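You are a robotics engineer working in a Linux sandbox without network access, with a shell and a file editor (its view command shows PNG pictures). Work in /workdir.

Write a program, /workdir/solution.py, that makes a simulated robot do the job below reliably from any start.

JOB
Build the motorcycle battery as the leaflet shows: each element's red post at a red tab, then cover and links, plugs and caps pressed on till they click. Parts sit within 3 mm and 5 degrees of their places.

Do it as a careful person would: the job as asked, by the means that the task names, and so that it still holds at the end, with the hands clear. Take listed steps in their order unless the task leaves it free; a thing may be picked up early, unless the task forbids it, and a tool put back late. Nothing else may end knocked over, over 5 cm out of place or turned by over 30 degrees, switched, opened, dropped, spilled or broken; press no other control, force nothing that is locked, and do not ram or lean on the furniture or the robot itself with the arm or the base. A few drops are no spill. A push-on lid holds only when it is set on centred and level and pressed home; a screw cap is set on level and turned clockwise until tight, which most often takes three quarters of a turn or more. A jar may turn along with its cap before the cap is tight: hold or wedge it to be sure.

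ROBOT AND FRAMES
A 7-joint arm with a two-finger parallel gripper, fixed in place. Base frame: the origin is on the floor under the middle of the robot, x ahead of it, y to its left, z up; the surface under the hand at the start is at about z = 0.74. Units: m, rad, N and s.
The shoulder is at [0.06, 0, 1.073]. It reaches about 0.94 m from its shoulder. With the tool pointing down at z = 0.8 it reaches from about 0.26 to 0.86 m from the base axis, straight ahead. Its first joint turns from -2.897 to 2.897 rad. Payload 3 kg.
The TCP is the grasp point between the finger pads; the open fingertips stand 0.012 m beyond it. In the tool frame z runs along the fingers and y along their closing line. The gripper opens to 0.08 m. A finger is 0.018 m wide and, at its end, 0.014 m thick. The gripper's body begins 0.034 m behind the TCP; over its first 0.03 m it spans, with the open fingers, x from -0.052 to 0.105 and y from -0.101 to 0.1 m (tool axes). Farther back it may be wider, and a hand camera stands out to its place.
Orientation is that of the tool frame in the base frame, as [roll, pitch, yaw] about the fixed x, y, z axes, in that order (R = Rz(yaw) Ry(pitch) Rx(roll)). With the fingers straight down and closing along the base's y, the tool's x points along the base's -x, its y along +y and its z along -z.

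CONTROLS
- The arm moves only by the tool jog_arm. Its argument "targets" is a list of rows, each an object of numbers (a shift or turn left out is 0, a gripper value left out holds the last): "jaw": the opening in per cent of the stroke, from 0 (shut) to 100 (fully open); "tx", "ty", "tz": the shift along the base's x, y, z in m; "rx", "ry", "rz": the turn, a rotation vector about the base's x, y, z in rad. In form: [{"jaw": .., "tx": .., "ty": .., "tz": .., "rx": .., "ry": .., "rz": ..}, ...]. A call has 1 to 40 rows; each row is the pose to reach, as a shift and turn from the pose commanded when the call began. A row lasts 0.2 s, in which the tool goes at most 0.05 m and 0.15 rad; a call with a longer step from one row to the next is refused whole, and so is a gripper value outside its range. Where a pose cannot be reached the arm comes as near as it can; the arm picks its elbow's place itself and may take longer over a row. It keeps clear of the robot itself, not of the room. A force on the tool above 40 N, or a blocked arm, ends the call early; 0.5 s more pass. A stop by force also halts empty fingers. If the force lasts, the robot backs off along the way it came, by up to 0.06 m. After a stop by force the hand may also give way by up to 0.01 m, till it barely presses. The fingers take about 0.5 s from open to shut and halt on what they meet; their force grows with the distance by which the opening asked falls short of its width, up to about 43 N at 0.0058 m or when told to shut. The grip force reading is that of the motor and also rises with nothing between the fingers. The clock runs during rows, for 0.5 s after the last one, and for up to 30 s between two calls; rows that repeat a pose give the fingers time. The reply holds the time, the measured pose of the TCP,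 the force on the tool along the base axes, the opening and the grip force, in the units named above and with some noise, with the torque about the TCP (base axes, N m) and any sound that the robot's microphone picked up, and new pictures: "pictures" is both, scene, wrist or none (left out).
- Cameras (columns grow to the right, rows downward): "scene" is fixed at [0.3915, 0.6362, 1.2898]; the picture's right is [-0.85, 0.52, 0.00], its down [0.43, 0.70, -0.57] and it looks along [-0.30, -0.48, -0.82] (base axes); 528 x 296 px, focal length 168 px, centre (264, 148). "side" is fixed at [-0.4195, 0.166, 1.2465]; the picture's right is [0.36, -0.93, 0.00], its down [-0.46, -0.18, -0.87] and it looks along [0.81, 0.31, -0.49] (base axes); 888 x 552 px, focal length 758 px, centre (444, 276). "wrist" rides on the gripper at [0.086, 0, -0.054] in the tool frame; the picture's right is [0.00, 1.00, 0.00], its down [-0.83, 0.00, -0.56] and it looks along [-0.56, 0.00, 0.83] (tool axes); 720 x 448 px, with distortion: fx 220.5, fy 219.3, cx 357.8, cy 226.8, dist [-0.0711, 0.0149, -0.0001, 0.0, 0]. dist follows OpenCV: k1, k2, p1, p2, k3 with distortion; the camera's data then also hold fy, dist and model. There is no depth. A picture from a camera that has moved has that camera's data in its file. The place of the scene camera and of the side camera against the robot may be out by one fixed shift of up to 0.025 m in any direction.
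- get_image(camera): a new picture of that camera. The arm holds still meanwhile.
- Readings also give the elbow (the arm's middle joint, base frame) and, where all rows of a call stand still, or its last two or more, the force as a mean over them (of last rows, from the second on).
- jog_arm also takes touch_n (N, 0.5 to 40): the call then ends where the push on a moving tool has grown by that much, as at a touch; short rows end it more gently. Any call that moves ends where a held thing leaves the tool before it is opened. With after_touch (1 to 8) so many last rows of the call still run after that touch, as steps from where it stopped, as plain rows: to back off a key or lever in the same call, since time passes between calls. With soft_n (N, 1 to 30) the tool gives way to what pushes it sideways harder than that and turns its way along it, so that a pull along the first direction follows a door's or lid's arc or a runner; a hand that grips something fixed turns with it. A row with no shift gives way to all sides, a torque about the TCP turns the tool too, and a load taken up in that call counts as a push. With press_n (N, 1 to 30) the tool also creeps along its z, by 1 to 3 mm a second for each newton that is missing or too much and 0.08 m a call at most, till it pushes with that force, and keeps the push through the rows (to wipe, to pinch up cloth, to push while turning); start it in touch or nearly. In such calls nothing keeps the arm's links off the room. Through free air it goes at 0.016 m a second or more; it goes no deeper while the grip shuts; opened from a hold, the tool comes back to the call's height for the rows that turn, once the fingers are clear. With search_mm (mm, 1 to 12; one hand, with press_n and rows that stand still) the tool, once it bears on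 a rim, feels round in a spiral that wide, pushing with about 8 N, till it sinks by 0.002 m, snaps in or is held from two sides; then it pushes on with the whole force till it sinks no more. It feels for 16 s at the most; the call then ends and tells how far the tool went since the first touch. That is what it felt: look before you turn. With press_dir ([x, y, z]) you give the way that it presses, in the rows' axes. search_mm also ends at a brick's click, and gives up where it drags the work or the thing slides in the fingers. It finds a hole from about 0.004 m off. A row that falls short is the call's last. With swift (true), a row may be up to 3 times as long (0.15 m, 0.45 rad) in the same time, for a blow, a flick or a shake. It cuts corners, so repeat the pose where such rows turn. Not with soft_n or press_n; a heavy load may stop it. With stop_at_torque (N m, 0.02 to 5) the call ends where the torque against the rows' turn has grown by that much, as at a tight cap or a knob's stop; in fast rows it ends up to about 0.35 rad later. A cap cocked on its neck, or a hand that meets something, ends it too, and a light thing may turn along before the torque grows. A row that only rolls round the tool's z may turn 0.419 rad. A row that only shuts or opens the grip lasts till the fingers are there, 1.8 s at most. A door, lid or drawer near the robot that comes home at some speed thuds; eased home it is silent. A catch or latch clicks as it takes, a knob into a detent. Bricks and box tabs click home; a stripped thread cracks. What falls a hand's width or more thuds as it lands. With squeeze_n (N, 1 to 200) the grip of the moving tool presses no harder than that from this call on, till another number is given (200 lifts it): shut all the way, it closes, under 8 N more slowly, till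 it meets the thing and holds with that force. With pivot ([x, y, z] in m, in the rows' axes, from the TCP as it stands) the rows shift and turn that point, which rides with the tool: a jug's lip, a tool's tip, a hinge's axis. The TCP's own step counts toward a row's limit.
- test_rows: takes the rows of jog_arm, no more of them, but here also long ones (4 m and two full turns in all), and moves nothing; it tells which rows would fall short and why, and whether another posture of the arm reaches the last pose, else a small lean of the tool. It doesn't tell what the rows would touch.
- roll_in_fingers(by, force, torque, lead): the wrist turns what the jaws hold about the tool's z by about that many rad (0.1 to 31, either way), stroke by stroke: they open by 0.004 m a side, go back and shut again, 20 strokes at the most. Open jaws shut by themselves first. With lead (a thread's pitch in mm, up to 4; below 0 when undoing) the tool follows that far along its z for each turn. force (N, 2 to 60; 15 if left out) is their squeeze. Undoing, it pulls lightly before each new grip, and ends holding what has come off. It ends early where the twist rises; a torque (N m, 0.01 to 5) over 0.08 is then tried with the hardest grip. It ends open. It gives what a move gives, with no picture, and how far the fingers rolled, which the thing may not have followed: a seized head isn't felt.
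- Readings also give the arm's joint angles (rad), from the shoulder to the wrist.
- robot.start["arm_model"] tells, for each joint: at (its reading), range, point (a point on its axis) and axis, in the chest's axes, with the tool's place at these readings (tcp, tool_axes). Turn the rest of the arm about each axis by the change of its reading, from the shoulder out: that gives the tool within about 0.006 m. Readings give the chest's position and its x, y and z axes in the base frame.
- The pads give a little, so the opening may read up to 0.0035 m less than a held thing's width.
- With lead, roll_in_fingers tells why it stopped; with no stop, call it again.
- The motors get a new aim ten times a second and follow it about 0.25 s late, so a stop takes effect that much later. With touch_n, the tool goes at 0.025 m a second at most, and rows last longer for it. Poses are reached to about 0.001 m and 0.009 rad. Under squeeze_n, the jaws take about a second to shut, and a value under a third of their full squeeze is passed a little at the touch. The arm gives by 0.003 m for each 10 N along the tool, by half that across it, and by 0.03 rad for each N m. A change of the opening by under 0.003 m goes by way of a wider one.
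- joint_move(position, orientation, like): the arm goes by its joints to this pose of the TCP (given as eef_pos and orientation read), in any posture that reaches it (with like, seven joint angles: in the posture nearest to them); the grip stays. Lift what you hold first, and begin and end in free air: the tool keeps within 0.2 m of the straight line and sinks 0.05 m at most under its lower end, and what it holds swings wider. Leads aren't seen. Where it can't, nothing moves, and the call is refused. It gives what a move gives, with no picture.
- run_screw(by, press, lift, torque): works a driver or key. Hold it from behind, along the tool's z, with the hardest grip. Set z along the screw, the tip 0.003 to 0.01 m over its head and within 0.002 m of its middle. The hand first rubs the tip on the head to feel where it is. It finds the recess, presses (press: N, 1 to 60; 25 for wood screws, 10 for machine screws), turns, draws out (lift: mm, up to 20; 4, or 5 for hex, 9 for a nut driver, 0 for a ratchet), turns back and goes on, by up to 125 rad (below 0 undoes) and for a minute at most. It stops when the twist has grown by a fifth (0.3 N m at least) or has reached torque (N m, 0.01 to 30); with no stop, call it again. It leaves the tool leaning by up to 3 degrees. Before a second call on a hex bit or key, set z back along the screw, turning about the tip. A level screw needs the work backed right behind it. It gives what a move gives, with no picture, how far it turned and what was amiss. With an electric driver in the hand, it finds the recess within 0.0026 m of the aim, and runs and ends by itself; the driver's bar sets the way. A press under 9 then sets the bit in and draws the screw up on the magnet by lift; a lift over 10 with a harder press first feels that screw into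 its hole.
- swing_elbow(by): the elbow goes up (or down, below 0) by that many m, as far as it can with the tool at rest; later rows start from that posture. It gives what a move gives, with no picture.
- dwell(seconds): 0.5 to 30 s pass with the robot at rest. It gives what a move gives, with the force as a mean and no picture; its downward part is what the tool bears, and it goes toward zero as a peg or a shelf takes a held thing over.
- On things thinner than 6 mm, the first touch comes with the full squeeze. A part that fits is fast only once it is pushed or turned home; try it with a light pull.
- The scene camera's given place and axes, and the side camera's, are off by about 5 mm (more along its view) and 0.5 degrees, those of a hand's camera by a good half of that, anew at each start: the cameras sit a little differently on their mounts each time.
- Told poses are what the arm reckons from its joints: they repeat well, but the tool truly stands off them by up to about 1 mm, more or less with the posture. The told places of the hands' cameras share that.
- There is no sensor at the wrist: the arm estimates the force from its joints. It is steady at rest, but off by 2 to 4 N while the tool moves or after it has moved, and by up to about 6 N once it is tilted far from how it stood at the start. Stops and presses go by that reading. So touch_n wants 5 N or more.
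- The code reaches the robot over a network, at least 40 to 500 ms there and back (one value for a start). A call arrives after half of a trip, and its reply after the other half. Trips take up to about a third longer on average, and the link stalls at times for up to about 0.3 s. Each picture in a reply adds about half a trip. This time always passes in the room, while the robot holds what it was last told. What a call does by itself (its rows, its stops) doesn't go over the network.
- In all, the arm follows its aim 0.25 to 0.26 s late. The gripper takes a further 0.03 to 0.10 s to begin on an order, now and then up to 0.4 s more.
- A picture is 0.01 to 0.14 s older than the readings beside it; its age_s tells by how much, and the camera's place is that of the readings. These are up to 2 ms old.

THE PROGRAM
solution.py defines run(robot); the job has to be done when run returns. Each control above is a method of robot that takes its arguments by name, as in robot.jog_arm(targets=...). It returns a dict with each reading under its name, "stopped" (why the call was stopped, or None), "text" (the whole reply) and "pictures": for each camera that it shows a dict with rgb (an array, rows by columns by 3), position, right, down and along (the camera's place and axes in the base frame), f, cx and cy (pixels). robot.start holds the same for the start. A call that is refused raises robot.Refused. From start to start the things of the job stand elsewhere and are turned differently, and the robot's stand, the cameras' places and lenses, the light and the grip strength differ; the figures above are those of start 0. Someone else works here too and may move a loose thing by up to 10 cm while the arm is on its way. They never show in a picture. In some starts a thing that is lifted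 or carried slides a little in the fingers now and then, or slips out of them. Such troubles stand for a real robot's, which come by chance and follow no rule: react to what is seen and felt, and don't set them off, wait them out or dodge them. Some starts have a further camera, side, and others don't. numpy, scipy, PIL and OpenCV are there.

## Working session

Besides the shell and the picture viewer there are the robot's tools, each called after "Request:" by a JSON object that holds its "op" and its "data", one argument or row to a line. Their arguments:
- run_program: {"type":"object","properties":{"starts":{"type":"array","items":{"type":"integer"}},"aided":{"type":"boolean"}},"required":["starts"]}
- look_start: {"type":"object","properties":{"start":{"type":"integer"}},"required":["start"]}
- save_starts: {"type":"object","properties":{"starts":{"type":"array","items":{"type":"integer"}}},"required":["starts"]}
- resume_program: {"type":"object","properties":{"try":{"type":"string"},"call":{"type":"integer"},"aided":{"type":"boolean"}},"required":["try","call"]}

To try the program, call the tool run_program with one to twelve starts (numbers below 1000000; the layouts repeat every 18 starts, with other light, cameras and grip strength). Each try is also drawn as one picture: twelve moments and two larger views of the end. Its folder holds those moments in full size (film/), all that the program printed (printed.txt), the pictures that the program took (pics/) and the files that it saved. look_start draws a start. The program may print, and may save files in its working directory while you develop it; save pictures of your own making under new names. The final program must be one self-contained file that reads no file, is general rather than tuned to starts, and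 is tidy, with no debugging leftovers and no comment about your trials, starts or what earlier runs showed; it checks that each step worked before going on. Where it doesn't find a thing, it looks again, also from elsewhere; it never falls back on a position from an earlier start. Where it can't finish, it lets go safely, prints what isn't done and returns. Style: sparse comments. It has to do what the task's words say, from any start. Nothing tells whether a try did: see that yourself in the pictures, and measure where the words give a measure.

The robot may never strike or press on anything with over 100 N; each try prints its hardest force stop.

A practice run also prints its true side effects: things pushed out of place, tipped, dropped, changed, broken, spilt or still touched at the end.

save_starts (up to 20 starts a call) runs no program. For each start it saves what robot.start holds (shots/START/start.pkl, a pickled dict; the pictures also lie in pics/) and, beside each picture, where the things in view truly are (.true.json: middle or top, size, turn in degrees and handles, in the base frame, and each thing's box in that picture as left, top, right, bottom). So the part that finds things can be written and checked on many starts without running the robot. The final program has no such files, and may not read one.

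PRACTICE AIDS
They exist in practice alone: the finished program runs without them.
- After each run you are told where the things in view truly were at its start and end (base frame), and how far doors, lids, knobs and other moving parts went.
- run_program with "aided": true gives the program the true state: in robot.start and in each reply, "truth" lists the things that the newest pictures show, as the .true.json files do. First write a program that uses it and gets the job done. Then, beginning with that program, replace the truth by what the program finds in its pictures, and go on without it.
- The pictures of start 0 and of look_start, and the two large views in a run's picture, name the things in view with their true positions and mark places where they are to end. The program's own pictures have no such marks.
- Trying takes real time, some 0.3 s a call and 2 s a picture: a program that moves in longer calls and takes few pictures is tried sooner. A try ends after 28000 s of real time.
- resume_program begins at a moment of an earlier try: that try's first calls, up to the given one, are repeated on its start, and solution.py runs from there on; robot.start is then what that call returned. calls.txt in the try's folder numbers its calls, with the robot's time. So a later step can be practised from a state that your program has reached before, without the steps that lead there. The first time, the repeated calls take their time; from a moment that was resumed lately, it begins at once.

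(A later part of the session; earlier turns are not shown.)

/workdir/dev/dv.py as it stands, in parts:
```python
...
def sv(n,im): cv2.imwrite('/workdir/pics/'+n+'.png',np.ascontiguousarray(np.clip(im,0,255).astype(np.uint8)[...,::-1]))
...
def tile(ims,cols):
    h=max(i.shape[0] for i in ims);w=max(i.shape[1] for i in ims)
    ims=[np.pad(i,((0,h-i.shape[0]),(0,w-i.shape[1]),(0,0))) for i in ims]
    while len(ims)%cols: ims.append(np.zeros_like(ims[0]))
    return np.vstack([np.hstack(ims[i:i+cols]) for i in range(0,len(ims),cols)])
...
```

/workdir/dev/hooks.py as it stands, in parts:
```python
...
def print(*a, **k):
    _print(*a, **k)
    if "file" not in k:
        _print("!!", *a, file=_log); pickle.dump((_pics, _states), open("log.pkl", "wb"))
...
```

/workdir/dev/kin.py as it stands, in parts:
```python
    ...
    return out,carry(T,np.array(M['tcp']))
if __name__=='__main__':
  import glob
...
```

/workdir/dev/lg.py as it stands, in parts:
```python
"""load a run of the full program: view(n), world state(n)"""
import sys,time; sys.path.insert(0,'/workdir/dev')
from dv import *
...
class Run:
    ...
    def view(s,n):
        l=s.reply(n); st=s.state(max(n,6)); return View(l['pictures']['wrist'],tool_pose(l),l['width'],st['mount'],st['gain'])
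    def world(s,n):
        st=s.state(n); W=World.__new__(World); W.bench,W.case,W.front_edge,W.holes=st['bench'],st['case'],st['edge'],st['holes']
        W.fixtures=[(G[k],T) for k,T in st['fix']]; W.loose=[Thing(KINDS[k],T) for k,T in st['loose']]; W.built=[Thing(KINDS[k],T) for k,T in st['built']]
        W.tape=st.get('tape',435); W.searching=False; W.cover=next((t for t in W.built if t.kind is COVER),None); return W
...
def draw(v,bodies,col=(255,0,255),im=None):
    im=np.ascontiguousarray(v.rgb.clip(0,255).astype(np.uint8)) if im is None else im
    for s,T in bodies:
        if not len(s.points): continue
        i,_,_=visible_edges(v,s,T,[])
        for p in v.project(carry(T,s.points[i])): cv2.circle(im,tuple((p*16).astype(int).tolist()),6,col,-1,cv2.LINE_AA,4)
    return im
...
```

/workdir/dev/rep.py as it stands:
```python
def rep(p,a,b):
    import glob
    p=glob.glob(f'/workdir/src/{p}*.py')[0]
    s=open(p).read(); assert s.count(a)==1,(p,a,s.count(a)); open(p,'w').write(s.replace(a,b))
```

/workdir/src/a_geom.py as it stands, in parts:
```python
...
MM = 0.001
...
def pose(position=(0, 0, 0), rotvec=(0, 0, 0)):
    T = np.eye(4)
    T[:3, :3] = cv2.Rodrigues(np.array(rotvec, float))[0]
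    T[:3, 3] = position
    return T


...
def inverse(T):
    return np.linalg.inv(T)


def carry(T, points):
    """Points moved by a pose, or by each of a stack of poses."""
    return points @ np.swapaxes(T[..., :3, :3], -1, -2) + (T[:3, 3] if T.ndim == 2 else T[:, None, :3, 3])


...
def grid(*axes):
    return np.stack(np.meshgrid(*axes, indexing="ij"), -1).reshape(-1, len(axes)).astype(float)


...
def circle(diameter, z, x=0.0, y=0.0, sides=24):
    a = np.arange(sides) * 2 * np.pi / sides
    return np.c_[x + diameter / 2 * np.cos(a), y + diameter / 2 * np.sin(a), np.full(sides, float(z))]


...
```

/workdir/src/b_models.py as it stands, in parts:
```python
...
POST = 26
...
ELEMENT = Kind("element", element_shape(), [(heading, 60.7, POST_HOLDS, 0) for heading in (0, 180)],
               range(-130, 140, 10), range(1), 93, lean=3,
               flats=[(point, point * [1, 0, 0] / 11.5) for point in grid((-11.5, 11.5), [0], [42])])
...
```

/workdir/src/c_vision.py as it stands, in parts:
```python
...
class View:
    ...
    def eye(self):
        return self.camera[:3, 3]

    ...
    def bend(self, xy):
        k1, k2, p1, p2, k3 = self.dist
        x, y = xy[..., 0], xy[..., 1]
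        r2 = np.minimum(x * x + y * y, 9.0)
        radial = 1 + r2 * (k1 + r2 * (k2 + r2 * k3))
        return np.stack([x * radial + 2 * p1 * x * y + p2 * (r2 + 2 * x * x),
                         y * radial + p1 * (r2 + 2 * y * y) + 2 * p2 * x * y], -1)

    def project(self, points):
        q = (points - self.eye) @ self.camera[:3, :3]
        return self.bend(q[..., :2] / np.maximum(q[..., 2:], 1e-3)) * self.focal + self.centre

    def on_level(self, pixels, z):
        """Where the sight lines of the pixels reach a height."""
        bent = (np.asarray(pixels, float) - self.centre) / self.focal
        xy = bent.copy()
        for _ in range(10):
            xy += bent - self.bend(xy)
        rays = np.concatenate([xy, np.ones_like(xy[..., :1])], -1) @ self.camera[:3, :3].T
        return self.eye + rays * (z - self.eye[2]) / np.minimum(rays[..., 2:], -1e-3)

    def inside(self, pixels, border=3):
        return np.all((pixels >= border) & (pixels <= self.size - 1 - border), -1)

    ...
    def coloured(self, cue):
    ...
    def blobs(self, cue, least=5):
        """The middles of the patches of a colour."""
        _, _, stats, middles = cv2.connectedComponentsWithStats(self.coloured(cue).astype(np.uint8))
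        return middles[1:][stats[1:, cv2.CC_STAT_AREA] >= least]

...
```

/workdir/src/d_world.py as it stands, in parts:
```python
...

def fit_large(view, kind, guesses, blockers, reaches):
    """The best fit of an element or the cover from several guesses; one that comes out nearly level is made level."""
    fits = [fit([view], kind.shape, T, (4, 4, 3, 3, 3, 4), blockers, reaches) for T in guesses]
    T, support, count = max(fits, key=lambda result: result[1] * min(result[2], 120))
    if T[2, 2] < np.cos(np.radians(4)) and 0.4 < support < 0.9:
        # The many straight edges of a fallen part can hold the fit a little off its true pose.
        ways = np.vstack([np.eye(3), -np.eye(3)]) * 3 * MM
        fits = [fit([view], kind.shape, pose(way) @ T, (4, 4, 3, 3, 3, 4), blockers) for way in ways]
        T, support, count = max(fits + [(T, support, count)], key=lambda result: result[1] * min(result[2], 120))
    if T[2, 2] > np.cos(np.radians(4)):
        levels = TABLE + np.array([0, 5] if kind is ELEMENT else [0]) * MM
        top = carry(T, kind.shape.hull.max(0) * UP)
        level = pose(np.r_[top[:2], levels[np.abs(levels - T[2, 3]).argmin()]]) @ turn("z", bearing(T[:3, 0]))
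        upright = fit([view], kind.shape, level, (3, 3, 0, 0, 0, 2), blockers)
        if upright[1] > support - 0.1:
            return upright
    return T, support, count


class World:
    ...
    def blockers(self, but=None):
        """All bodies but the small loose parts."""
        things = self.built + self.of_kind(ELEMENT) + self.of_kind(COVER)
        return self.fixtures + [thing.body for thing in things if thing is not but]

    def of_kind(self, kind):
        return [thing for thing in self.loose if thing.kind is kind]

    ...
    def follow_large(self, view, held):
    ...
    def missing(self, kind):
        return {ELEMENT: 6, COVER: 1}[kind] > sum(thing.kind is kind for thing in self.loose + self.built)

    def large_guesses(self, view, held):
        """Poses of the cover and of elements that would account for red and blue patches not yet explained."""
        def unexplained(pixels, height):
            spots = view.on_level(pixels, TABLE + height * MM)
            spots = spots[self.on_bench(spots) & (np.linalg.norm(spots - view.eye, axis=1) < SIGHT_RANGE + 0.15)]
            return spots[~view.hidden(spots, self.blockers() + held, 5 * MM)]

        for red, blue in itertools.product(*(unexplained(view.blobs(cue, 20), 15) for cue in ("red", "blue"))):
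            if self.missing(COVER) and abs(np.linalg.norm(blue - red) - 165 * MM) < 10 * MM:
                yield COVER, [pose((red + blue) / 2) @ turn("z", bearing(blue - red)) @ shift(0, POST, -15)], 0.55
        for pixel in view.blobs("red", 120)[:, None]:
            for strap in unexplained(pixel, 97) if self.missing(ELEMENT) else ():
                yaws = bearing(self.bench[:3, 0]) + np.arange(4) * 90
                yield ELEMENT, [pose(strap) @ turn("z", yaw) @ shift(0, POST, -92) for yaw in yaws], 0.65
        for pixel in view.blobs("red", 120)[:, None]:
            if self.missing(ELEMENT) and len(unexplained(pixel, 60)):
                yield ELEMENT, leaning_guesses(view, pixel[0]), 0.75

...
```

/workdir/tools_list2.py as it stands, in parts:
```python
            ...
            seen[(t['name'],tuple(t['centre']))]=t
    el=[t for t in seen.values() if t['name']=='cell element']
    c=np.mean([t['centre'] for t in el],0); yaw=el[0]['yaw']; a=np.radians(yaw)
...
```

View /workdir/runs/019_start17/film.png

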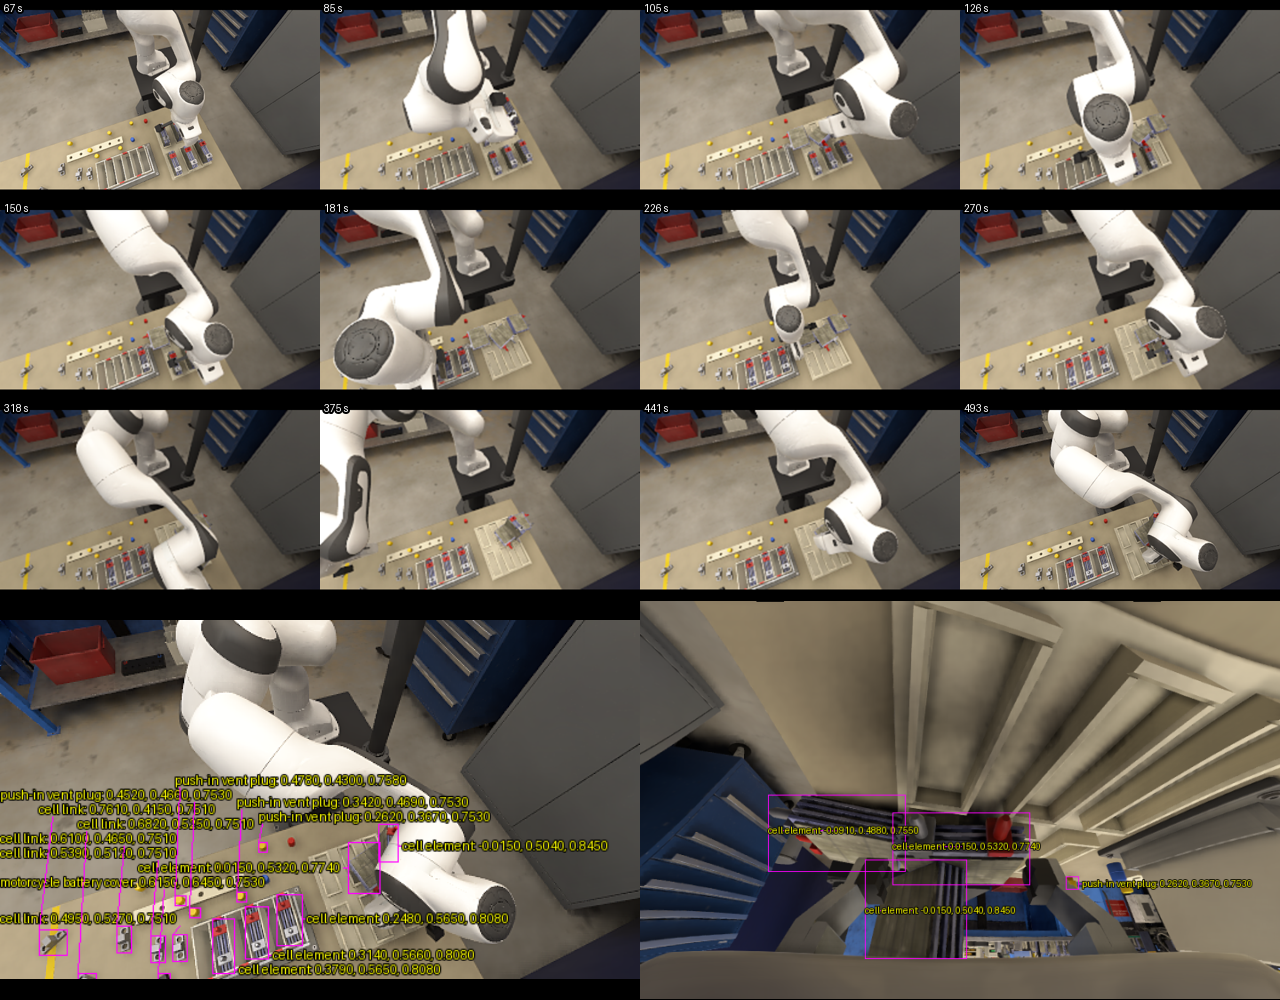

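```bash
cd /workdir && cat > dev/fe.py <<'E'
"""detection of fallen elements from scratch in each picture of aided runs"""
import sys; sys.path.insert(0,'/workdir/dev')
from lg import *
def cases(name):
    R=Run(name)
    for n in sorted(R.pics):
        if n not in R.states or 'truth' not in R.pics[n] or R.pics[n]['width']<.075: continue
        v=R.view(n)
        tr=[t for t in R.pics[n]['truth'] if t['name']=='cell element']
        odd=[t for t in tr if (t['tilt']>5 or min(abs(t['centre'][2]-z) for z in (.801,.808))>.004) and np.linalg.norm(t['centre']-v.eye)<.36 and v.inside(v.project(np.array(t['centre'])),50)]
        if odd: yield R,n,v,tr,odd
if __name__=='__main__':
  tot=[0,0,0]; ims=[]
  for name in sys.argv[1:]:
    for R,n,v,tr,odd in cases(name):
        W=R.world(n); W.loose=[t for t in W.loose if t.kind is not ELEMENT]
        t0=time.time(); W.follow_large(v,[]); dt=time.time()-t0
        cs=[carry(t.pose,np.array([0,0,.0565])) for t in W.of_kind(ELEMENT)]
        err=[min([np.linalg.norm(c-t['centre']) for c in cs]+[1])*1000 for t in odd]
        ghosts=sum(min(np.linalg.norm(c-t['centre']) for t in tr)>.008 for c in cs)
        tot[0]+=len(err); tot[1]+=sum(e<5 for e in err); tot[2]+=ghosts
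        if max(err)>5 or ghosts:
            print(name,n,[(np.round(carry(inverse(W.bench),np.array(t['centre']))*1000).astype(int).tolist(),t['tilt'],round(e)) for t,e in zip(odd,err) if e>5],'ghosts',ghosts,'%.1fs'%dt)
            im=draw(v,[t.body for t in W.of_kind(ELEMENT)]); cv2.putText(im,name[4:]+' %d'%n,(5,30),0,1,(255,255,255),2)
            for t,e in zip(odd,err):
                if e>5: cv2.circle(im,tuple(v.project(np.array(t['centre'])).astype(int).tolist()),6,(0,255,255),2)
            ims.append(cv2.resize(im,None,fx=.6,fy=.6,interpolation=cv2.INTER_AREA))
  print('cases, found, ghosts',tot)
  if ims: sv('t',tile(ims[::max(1,(len(ims)+8)//9)][:9],3))
E
python3 dev/fe.py 019_start17 015_start16
```

```text
019_start17 3 [([-403, -75, 22], 106, 152), ([-282, -34, 64], 52, 108)] ghosts 0 0.7s
019_start17 6 [([-403, -75, 22], 106, 1000), ([-282, -34, 64], 52, 1000), ([-157, -75, 33], 91, 1000)] ghosts 0 2.3s
019_start17 9 [([-403, -75, 22], 106, 151), ([-282, -34, 64], 52, 108)] ghosts 0 1.2s
019_start17 22 [([-282, -34, 64], 52, 92), ([-157, -75, 33], 91, 140)] ghosts 0 2.6s
019_start17 25 [([-403, -75, 22], 106, 192), ([-282, -34, 64], 52, 92), ([-157, -75, 33], 91, 176)] ghosts 0 3.0s
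019_start17 37 [([-157, -75, 33], 91, 139)] ghosts 0 2.4s
019_start17 40 [([-286, -30, 34], 90, 124)] ghosts 0 1.9s
019_start17 55 [([-403, -75, 22], 106, 245), ([-286, -30, 34], 90, 136)] ghosts 0 1.5s
019_start17 65 [([-409, -75, 21], 105, 219), ([-301, -27, 34], 90, 122)] ghosts 0 1.0s
019_start17 68 [([-190, -77, 34], 90, 1000)] ghosts 0 1.0s
019_start17 93 [([-414, -75, 20], 105, 118), ([-308, -30, 34], 90, 7), ([-285, 78, 34], 90, 113)] ghosts 0 1.8s
019_start17 96 [([-414, -75, 20], 105, 1000), ([-308, -30, 34], 90, 1000), ([-285, 78, 34], 90, 1000)] ghosts 0 1.6s
019_start17 99 [([-414, -75, 20], 105, 202), ([-308, -30, 34], 90, 113), ([-285, 78, 34], 90, 7)] ghosts 0 2.7s
019_start17 102 [([-414, -75, 20], 105, 1000), ([-308, -30, 34], 90, 1000), ([-285, 78, 34], 90, 1000)] ghosts 0 1.6s
019_start17 105 [([-414, -75, 20], 105, 201), ([-308, -30, 34], 90, 111), ([-285, 78, 34], 90, 6)] ghosts 0 2.3s
019_start17 122 [([-421, -76, 15], 94, 1000), ([-315, -32, 34], 90, 1000), ([-343, -50, 104], 0, 1000)] ghosts 0 2.0s
019_start17 124 [([-421, -76, 15], 94, 1000), ([-315, -32, 34], 90, 1000), ([-343, -50, 104], 0, 1000)] ghosts 0 2.0s
019_start17 127 [([-315, -32, 34], 90, 1000), ([-343, -50, 104], 0, 1000)] ghosts 0 1.1s
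019_start17 142 [([-315, -32, 34], 90, 1000), ([-343, -50, 104], 0, 1000)] ghosts 0 1.6s
019_start17 145 [([-315, -32, 34], 90, 1000)] ghosts 0 1.1s
019_start17 160 [([-421, -76, 15], 94, 116), ([-343, -50, 104], 0, 80)] ghosts 0 1.3s
019_start17 167 [([-421, -76, 15], 94, 1000), ([-315, -32, 34], 90, 1000), ([-344, -61, 104], 0, 1000)] ghosts 0 1.9s
019_start17 171 [([-421, -76, 15], 94, 1000), ([-315, -32, 34], 90, 1000), ([-344, -61, 104], 0, 1000)] ghosts 0 1.3s
019_start17 178 [([-421, -76, 15], 94, 1000), ([-315, -32, 34], 90, 1000), ([-344, -61, 104], 0, 1000)] ghosts 0 1.9s
019_start17 182 [([-421, -76, 15], 94, 1000), ([-315, -32, 34], 90, 1000), ([-344, -61, 104], 0, 1000)] ghosts 0 1.9s
019_start17 189 [([-421, -76, 15], 94, 1000), ([-315, -32, 34], 90, 1000), ([-344, -61, 104], 0, 1000)] ghosts 0 2.1s
019_start17 194 [([-421, -76, 15], 94, 1000), ([-315, -32, 34], 90, 1000), ([-344, -61, 104], 0, 1000)] ghosts 0 1.3s
015_start16 72 [([-217, 64, 34], 90, 1000)] ghosts 0 0.8s
015_start16 79 [([-217, 64, 34], 90, 1000)] ghosts 0 0.6s
015_start16 108 [([-161, 79, 31], 94, 1000)] ghosts 0 0.1s
015_start16 111 [([-161, 79, 31], 94, 1000)] ghosts 0 1.9s
015_start16 113 [([-161, 79, 31], 94, 1000)] ghosts 0 1.2s
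015_start16 115 [([-161, 79, 31], 94, 1000)] ghosts 0 0.6s
015_start16 133 [([-161, 79, 31], 94, 1000)] ghosts 0 0.6s
015_start16 136 [([-161, 79, 31], 94, 1000)] ghosts 0 1.2s
015_start16 151 [([-161, 79, 31], 94, 1000)] ghosts 0 0.6s
015_start16 154 [([-161, 79, 31], 94, 1000)] ghosts 0 0.9s
015_start16 172 [([-161, 79, 31], 94, 1000)] ghosts 0 0.4s
015_start16 190 [([-161, 79, 31], 94, 1000)] ghosts 0 0.6s
015_start16 193 [([-161, 79, 31], 94, 1000)] ghosts 0 1.4s
015_start16 208 [([-161, 79, 31], 94, 1000)] ghosts 0 0.6s
015_start16 211 [([-161, 79, 31], 94, 1000)] ghosts 0 1.0s
015_start16 229 [([-161, 79, 31], 94, 1000)] ghosts 0 0.5s
015_start16 247 [([-161, 79, 31], 94, 1000)] ghosts 0 0.5s
015_start16 250 [([-161, 79, 31], 94, 1000)] ghosts 0 0.9s
015_start16 265 [([-161, 79, 31], 94, 1000)] ghosts 0 0.6s
015_start16 268 [([-161, 79, 31], 94, 1000)] ghosts 0 1.0s
cases, found, ghosts [104, np.int64(19), np.int64(0)]
```

View /workdir/pics/t.png

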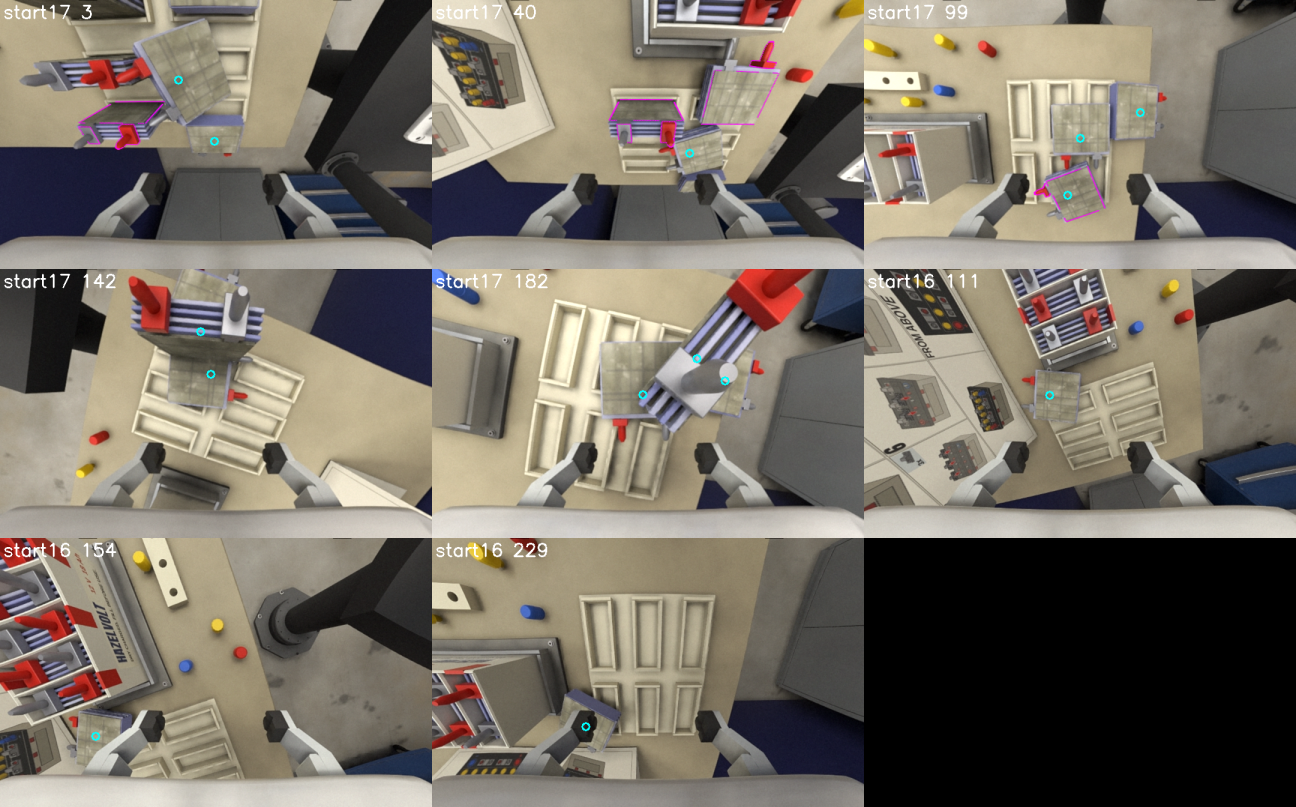

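```bash
cd /workdir && cat > /tmp/v3.py <<'E'
import sys; sys.path.insert(0,'/workdir/dev')
from lg import *
ims=[]
for name,n,box in (('019_start17',99,(230,110,530,400)),('019_start17',3,(30,20,430,280)),('015_start16',111,(200,110,440,350))):
    v=Run(name).view(n); im=cv2.GaussianBlur(v.rgb,(0,0),.8)[box[1]:box[3],box[0]:box[2]]
    r,g,b=np.moveaxis(im,-1,0); t=r+g+b+30
    f=lambda x,lo,hi: cv2.applyColorMap((np.clip((x-lo)/(hi-lo),0,1)*255).astype(np.uint8),cv2.COLORMAP_JET)[...,::-1]
    ims+=[cv2.resize(np.ascontiguousarray(x),(330,300)) for x in (im.clip(0,255).astype(np.uint8),f((b-r)/t,-.1,.08),f((r-g)/t,-.01,.04),f(t,200,700))]
sv('t',tile(ims,4))
E
python3 /tmp/v3.py
```

```text
(no output)
```

View /workdir/pics/t.png

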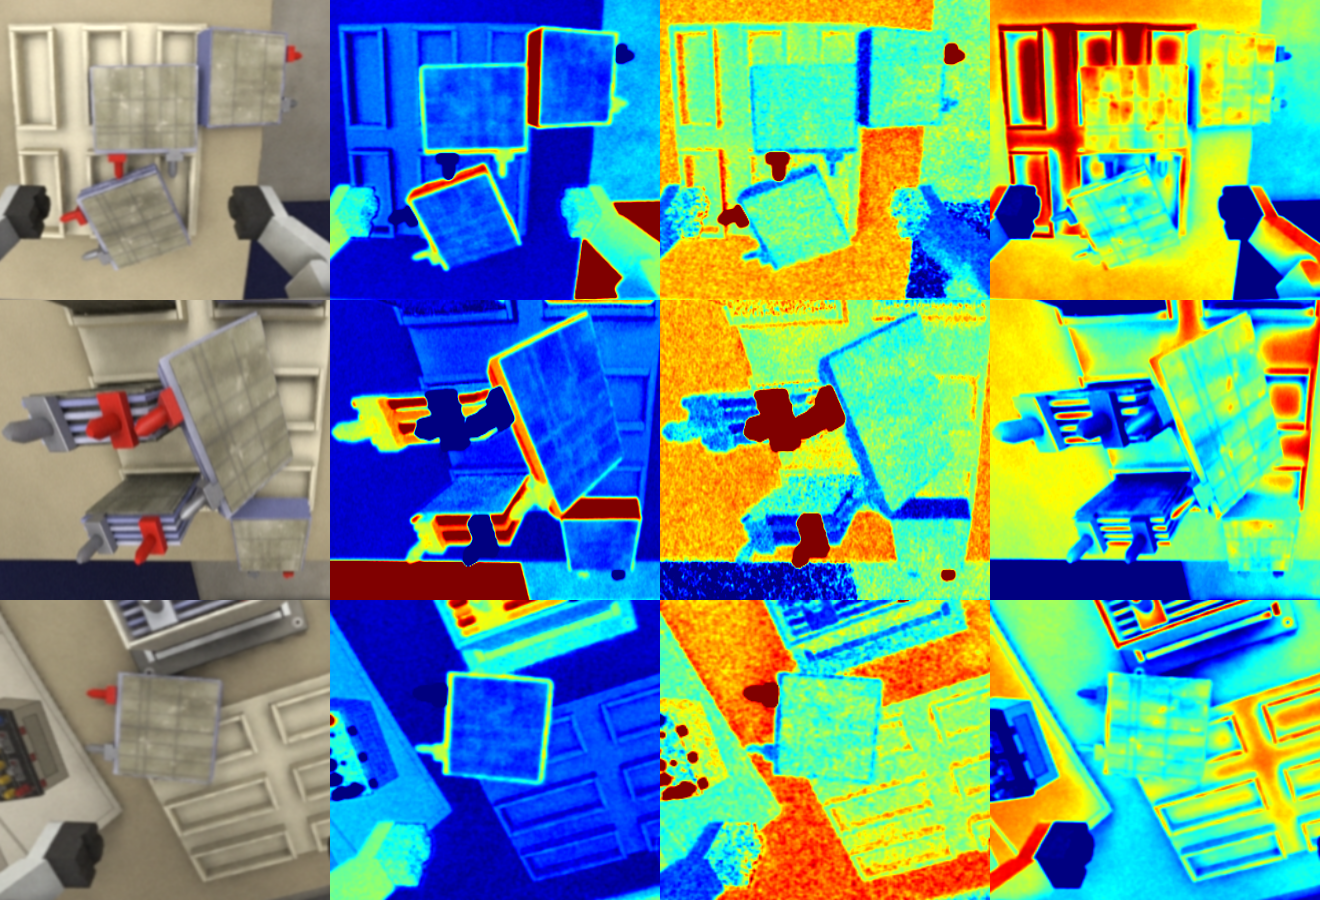

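```bash
cd /workdir && cat > /tmp/e.py <<'E'
import sys; sys.path.insert(0,'/workdir/dev')
from rep import rep
rep('c_','''    def on_level(self, pixels, z):
        """Where the sight lines of the pixels reach a height."""
        bent = (np.asarray(pixels, float) - self.centre) / self.focal
        xy = bent.copy()
        for _ in range(10):
            xy += bent - self.bend(xy)
        rays''','''    def unbend(self, pixels):
        bent = (np.asarray(pixels, float) - self.centre) / self.focal
        xy = bent.copy()
        for _ in range(10):
            xy += bent - self.bend(xy)
        return xy

    def on_level(self, pixels, z):
        """Where the sight lines of the pixels reach a height."""
        xy = self.unbend(pixels)
        rays''')
rep('d_','''def fit_large(''','''def framed_faces(view):
    """The corners, free of distortion, of four-sided patches with a bluish frame, as the plates of an element have."""
    r, g, b = np.moveaxis(cv2.GaussianBlur(view.rgb, (0, 0), 0.8), -1, 0)
    blue, faces = (b - r) / (r + g + b + 30), []
    ridge = cv2.morphologyEx(blue, cv2.MORPH_TOPHAT, np.ones((9, 9)))
    for step, gap in itertools.product((0.025, 0.016, 0.011), (1, 5, 11)):
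        brush = cv2.getStructuringElement(cv2.MORPH_ELLIPSE, (gap, gap))
        frame = cv2.morphologyEx(((ridge > step) | (blue > -0.02)).astype(np.uint8), cv2.MORPH_OPEN, np.ones((2, 1)))
        frame |= cv2.morphologyEx((ridge > step).astype(np.uint8), cv2.MORPH_OPEN, np.ones((1, 2)))
        _, labels, stats, _ = cv2.connectedComponentsWithStats(1 - cv2.dilate(frame, brush), connectivity=4)
        for label in np.flatnonzero((stats[:, cv2.CC_STAT_AREA] > 800) & (stats[:, cv2.CC_STAT_AREA] < 50000)):
            patch = cv2.dilate((labels == label).astype(np.uint8), brush)
            outline = max(cv2.findContours(patch, cv2.RETR_EXTERNAL, cv2.CHAIN_APPROX_NONE)[0], key=len)
            outline = view.unbend(outline).astype(np.float32)
            corners = cv2.approxPolyDP(cv2.convexHull(outline), 0.04 * cv2.arcLength(cv2.convexHull(outline), True), True)
            if len(corners) == 4 and abs(cv2.contourArea(outline) / cv2.contourArea(corners) - 1) < 0.2:
                if all(np.abs(corners.mean(0) - other.mean(0)).max() > 0.01 for other in faces):
                    faces.append(corners[:, 0].astype(float))
    return faces


def face_guesses(view, corners):
    """The poses of an element whose plate has these corners, at which its red post falls on red."""
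    red, guesses = cv2.dilate(view.coloured("red").astype(np.uint8), np.ones((9, 9))), []
    post = grid((-8, 8), [-POST], [88]).tolist() + grid([0], [-POST], (98, 104, 110)).tolist()
    for side, first in itertools.product((-1, 1), range(4)):
        face = np.array([(side * 11.55, side * y * 45.65, z) for y, z in ((-1, 0), (-1, 78.4), (1, 78.4), (1, 0))]) * MM
        _, turns, places, misses = cv2.solvePnPGeneric(face, np.roll(corners, first, 0), np.eye(3), None,
                                                       flags=cv2.SOLVEPNP_IPPE)
        for turned, place, miss in zip(turns, places, misses):
            T = view.camera @ pose(place.ravel(), turned.ravel())
            pixels = view.project(carry(T, np.array(post) * MM))
            column, row = pixels[view.inside(pixels)].astype(int).T
            if miss < 0.03 and red[row, column].sum() >= 2:
                guesses.append(T)
    return guesses


def fit_large(''')
rep('d_','''        for pixel in view.blobs("red", 120)[:, None]:
            if self.missing(ELEMENT) and len(unexplained(pixel, 60)):''','''        for corners in framed_faces(view) if self.missing(ELEMENT) else ():
            guesses = [T for T in face_guesses(view, corners) if all(
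                np.linalg.norm(carry(T, ELEMENT.shape.middle) - known.middle) > 20 * MM for known in self.loose + self.built)]
            if guesses and self.missing(ELEMENT):
                yield ELEMENT, guesses, 0.6
        for pixel in view.blobs("red", 120)[:, None]:
            if self.missing(ELEMENT) and len(unexplained(pixel, 60)):''')
E
python3 /tmp/e.py; python3 dev/fe.py 019_start17 015_start16 | cut -c1-150
```

```text
019_start17 3 [([-403, -75, 22], 106, 152), ([-282, -34, 64], 52, 108)] ghosts 0 0.9s
019_start17 6 [([-403, -75, 22], 106, 43), ([-282, -34, 64], 52, 148), ([-157, -75, 33], 91, 17)] ghosts 2 2.6s
019_start17 9 [([-403, -75, 22], 106, 151), ([-282, -34, 64], 52, 108)] ghosts 0 1.1s
019_start17 22 [([-282, -34, 64], 52, 92), ([-157, -75, 33], 91, 140)] ghosts 0 2.3s
019_start17 25 [([-403, -75, 22], 106, 192), ([-282, -34, 64], 52, 92), ([-157, -75, 33], 91, 176)] ghosts 0 1.9s
019_start17 37 [([-157, -75, 33], 91, 139)] ghosts 0 2.4s
019_start17 55 [([-403, -75, 22], 106, 245), ([-286, -30, 34], 90, 136)] ghosts 0 2.9s
019_start17 65 [([-409, -75, 21], 105, 219), ([-301, -27, 34], 90, 122)] ghosts 0 1.2s
019_start17 93 [([-414, -75, 20], 105, 117), ([-308, -30, 34], 90, 11), ([-285, 78, 34], 90, 114)] ghosts 1 1.9s
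019_start17 96 [([-414, -75, 20], 105, 1000), ([-308, -30, 34], 90, 1000), ([-285, 78, 34], 90, 1000)] ghosts 0 1.0s
019_start17 99 [([-414, -75, 20], 105, 117), ([-285, 78, 34], 90, 7)] ghosts 0 2.2s
019_start17 102 [([-414, -75, 20], 105, 196), ([-308, -30, 34], 90, 106), ([-285, 78, 34], 90, 5)] ghosts 0 1.2s
019_start17 105 [([-414, -75, 20], 105, 116), ([-308, -30, 34], 90, 5), ([-285, 78, 34], 90, 6)] ghosts 0 1.7s
019_start17 122 [([-421, -76, 15], 94, 1000), ([-315, -32, 34], 90, 1000), ([-343, -50, 104], 0, 1000)] ghosts 0 1.7s
019_start17 124 [([-421, -76, 15], 94, 1000), ([-315, -32, 34], 90, 1000), ([-343, -50, 104], 0, 1000)] ghosts 0 1.7s
019_start17 127 [([-315, -32, 34], 90, 1000), ([-343, -50, 104], 0, 1000)] ghosts 0 0.8s
019_start17 142 [([-315, -32, 34], 90, 1000), ([-343, -50, 104], 0, 1000)] ghosts 0 1.7s
019_start17 145 [([-315, -32, 34], 90, 1000)] ghosts 0 1.0s
019_start17 160 [([-421, -76, 15], 94, 116), ([-343, -50, 104], 0, 80)] ghosts 0 1.1s
019_start17 167 [([-421, -76, 15], 94, 1000), ([-315, -32, 34], 90, 1000), ([-344, -61, 104], 0, 1000)] ghosts 0 1.5s
019_start17 171 [([-421, -76, 15], 94, 1000), ([-315, -32, 34], 90, 1000), ([-344, -61, 104], 0, 1000)] ghosts 0 1.0s
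019_start17 178 [([-421, -76, 15], 94, 1000), ([-315, -32, 34], 90, 1000), ([-344, -61, 104], 0, 1000)] ghosts 0 1.6s
019_start17 182 [([-421, -76, 15], 94, 1000), ([-315, -32, 34], 90, 1000), ([-344, -61, 104], 0, 1000)] ghosts 0 1.4s
019_start17 189 [([-421, -76, 15], 94, 1000), ([-315, -32, 34], 90, 1000), ([-344, -61, 104], 0, 1000)] ghosts 0 1.6s
019_start17 194 [([-421, -76, 15], 94, 14), ([-315, -32, 34], 90, 126), ([-344, -61, 104], 0, 129)] ghosts 1 1.5s
015_start16 72 [([-217, 64, 34], 90, 1000)] ghosts 0 0.6s
015_start16 79 [([-217, 64, 34], 90, 1000)] ghosts 0 0.5s
015_start16 108 [([-161, 79, 31], 94, 11)] ghosts 1 0.2s
015_start16 111 [([-161, 79, 31], 94, 1000)] ghosts 0 1.6s
015_start16 113 [([-161, 79, 31], 94, 1000)] ghosts 0 1.1s
015_start16 115 [([-161, 79, 31], 94, 1000)] ghosts 0 0.5s
015_start16 133 [([-161, 79, 31], 94, 1000)] ghosts 0 0.6s
015_start16 136 [([-161, 79, 31], 94, 16)] ghosts 1 0.4s
015_start16 151 [([-161, 79, 31], 94, 12)] ghosts 1 0.4s
015_start16 154 [([-161, 79, 31], 94, 1000)] ghosts 0 1.6s
015_start16 172 [([-161, 79, 31], 94, 1000)] ghosts 0 0.5s
015_start16 190 [([-161, 79, 31], 94, 1000)] ghosts 0 0.5s
015_start16 193 [([-161, 79, 31], 94, 16)] ghosts 1 0.3s
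015_start16 208 [([-161, 79, 31], 94, 12)] ghosts 1 0.4s
015_start16 211 [([-161, 79, 31], 94, 1000)] ghosts 0 1.2s
015_start16 229 [([-161, 79, 31], 94, 1000)] ghosts 0 0.5s
015_start16 247 [([-161, 79, 31], 94, 1000)] ghosts 0 0.5s
015_start16 250 [([-161, 79, 31], 94, 17)] ghosts 1 0.4s
015_start16 265 [([-161, 79, 31], 94, 12)] ghosts 1 0.4s
015_start16 268 [([-161, 79, 31], 94, 1000)] ghosts 0 1.0s
cases, found, ghosts [104, np.int64(22), np.int64(11)]
```

```bash
cd /workdir && cat > /tmp/v3.py <<'E'
import sys; sys.path.insert(0,'/workdir/dev')
from lg import *
ims=[]
for name,n in [a.split(':') for a in sys.argv[1:]]:
    n=int(n); R=Run(name); v=R.view(n); W=R.world(n); W.loose=[t for t in W.loose if t.kind is not ELEMENT]
    r,g,b=np.moveaxis(cv2.GaussianBlur(v.rgb,(0,0),.8),-1,0); t=r+g+b+30
    blue=(b-r)/t; ridge = cv2.morphologyEx(blue, cv2.MORPH_TOPHAT, np.ones((9, 9)))
    im=np.ascontiguousarray(v.rgb.clip(0,255).astype(np.uint8)); im[ridge>.016]=(0,255,255)
    tr=[np.array(t['centre']) for t in R.pics[n]['truth'] if t['name']=='cell element']
    err=lambda T:min(np.linalg.norm(carry(T,np.array([0,0,.0565]))-c) for c in tr)*1000
    for c in framed_faces(v):
        gs=face_guesses(v,c)
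        cv2.polylines(im,[(v.bend(c)*v.focal+v.centre).astype(np.int32)],True,(255,0,255) if gs else (255,255,0),1)
        if gs:
            T,s,k=fit_large(v,ELEMENT,gs,W.blockers(),(8,6,4,2.5,1.5))
            print(name,n,[round(err(g)) for g in gs],'->',round(err(T),1),round(s,2),k)
    ims.append(cv2.resize(im[:380,60:660],None,fx=.72,fy=.72,interpolation=cv2.INTER_AREA))
sv('t',tile(ims,3))
E
python3 /tmp/v3.py 019:99 019:93 019:96 019:55 019:6 019:25 015:111 015:136 015:72
```

```text
019 99 [19] -> 1.9 0.57 167
019 99 [15, 14] -> 2.1 0.66 184
019 93 [33, 39, 10, 26] -> 25.5 0.76 108
019 93 [27, 35] -> 10.9 0.75 201
019 93 [51, 38] -> 48.6 0.39 186
019 55 [46, 24] -> 25.4 0.31 166
019 55 [19] -> 10.4 0.49 211
019 55 [120, 120] -> 120.4 0.0 0
019 55 [7] -> 5.5 0.58 211
019 6 [33, 13] -> 16.8 0.94 173
019 6 [39, 24] -> 43.1 0.63 132
019 6 [87] -> 89.1 0.24 55
019 6 [184] -> 182.7 0.21 76
015 111 [32, 29] -> 12.5 0.53 193
015 136 [29] -> 15.6 0.82 164
```

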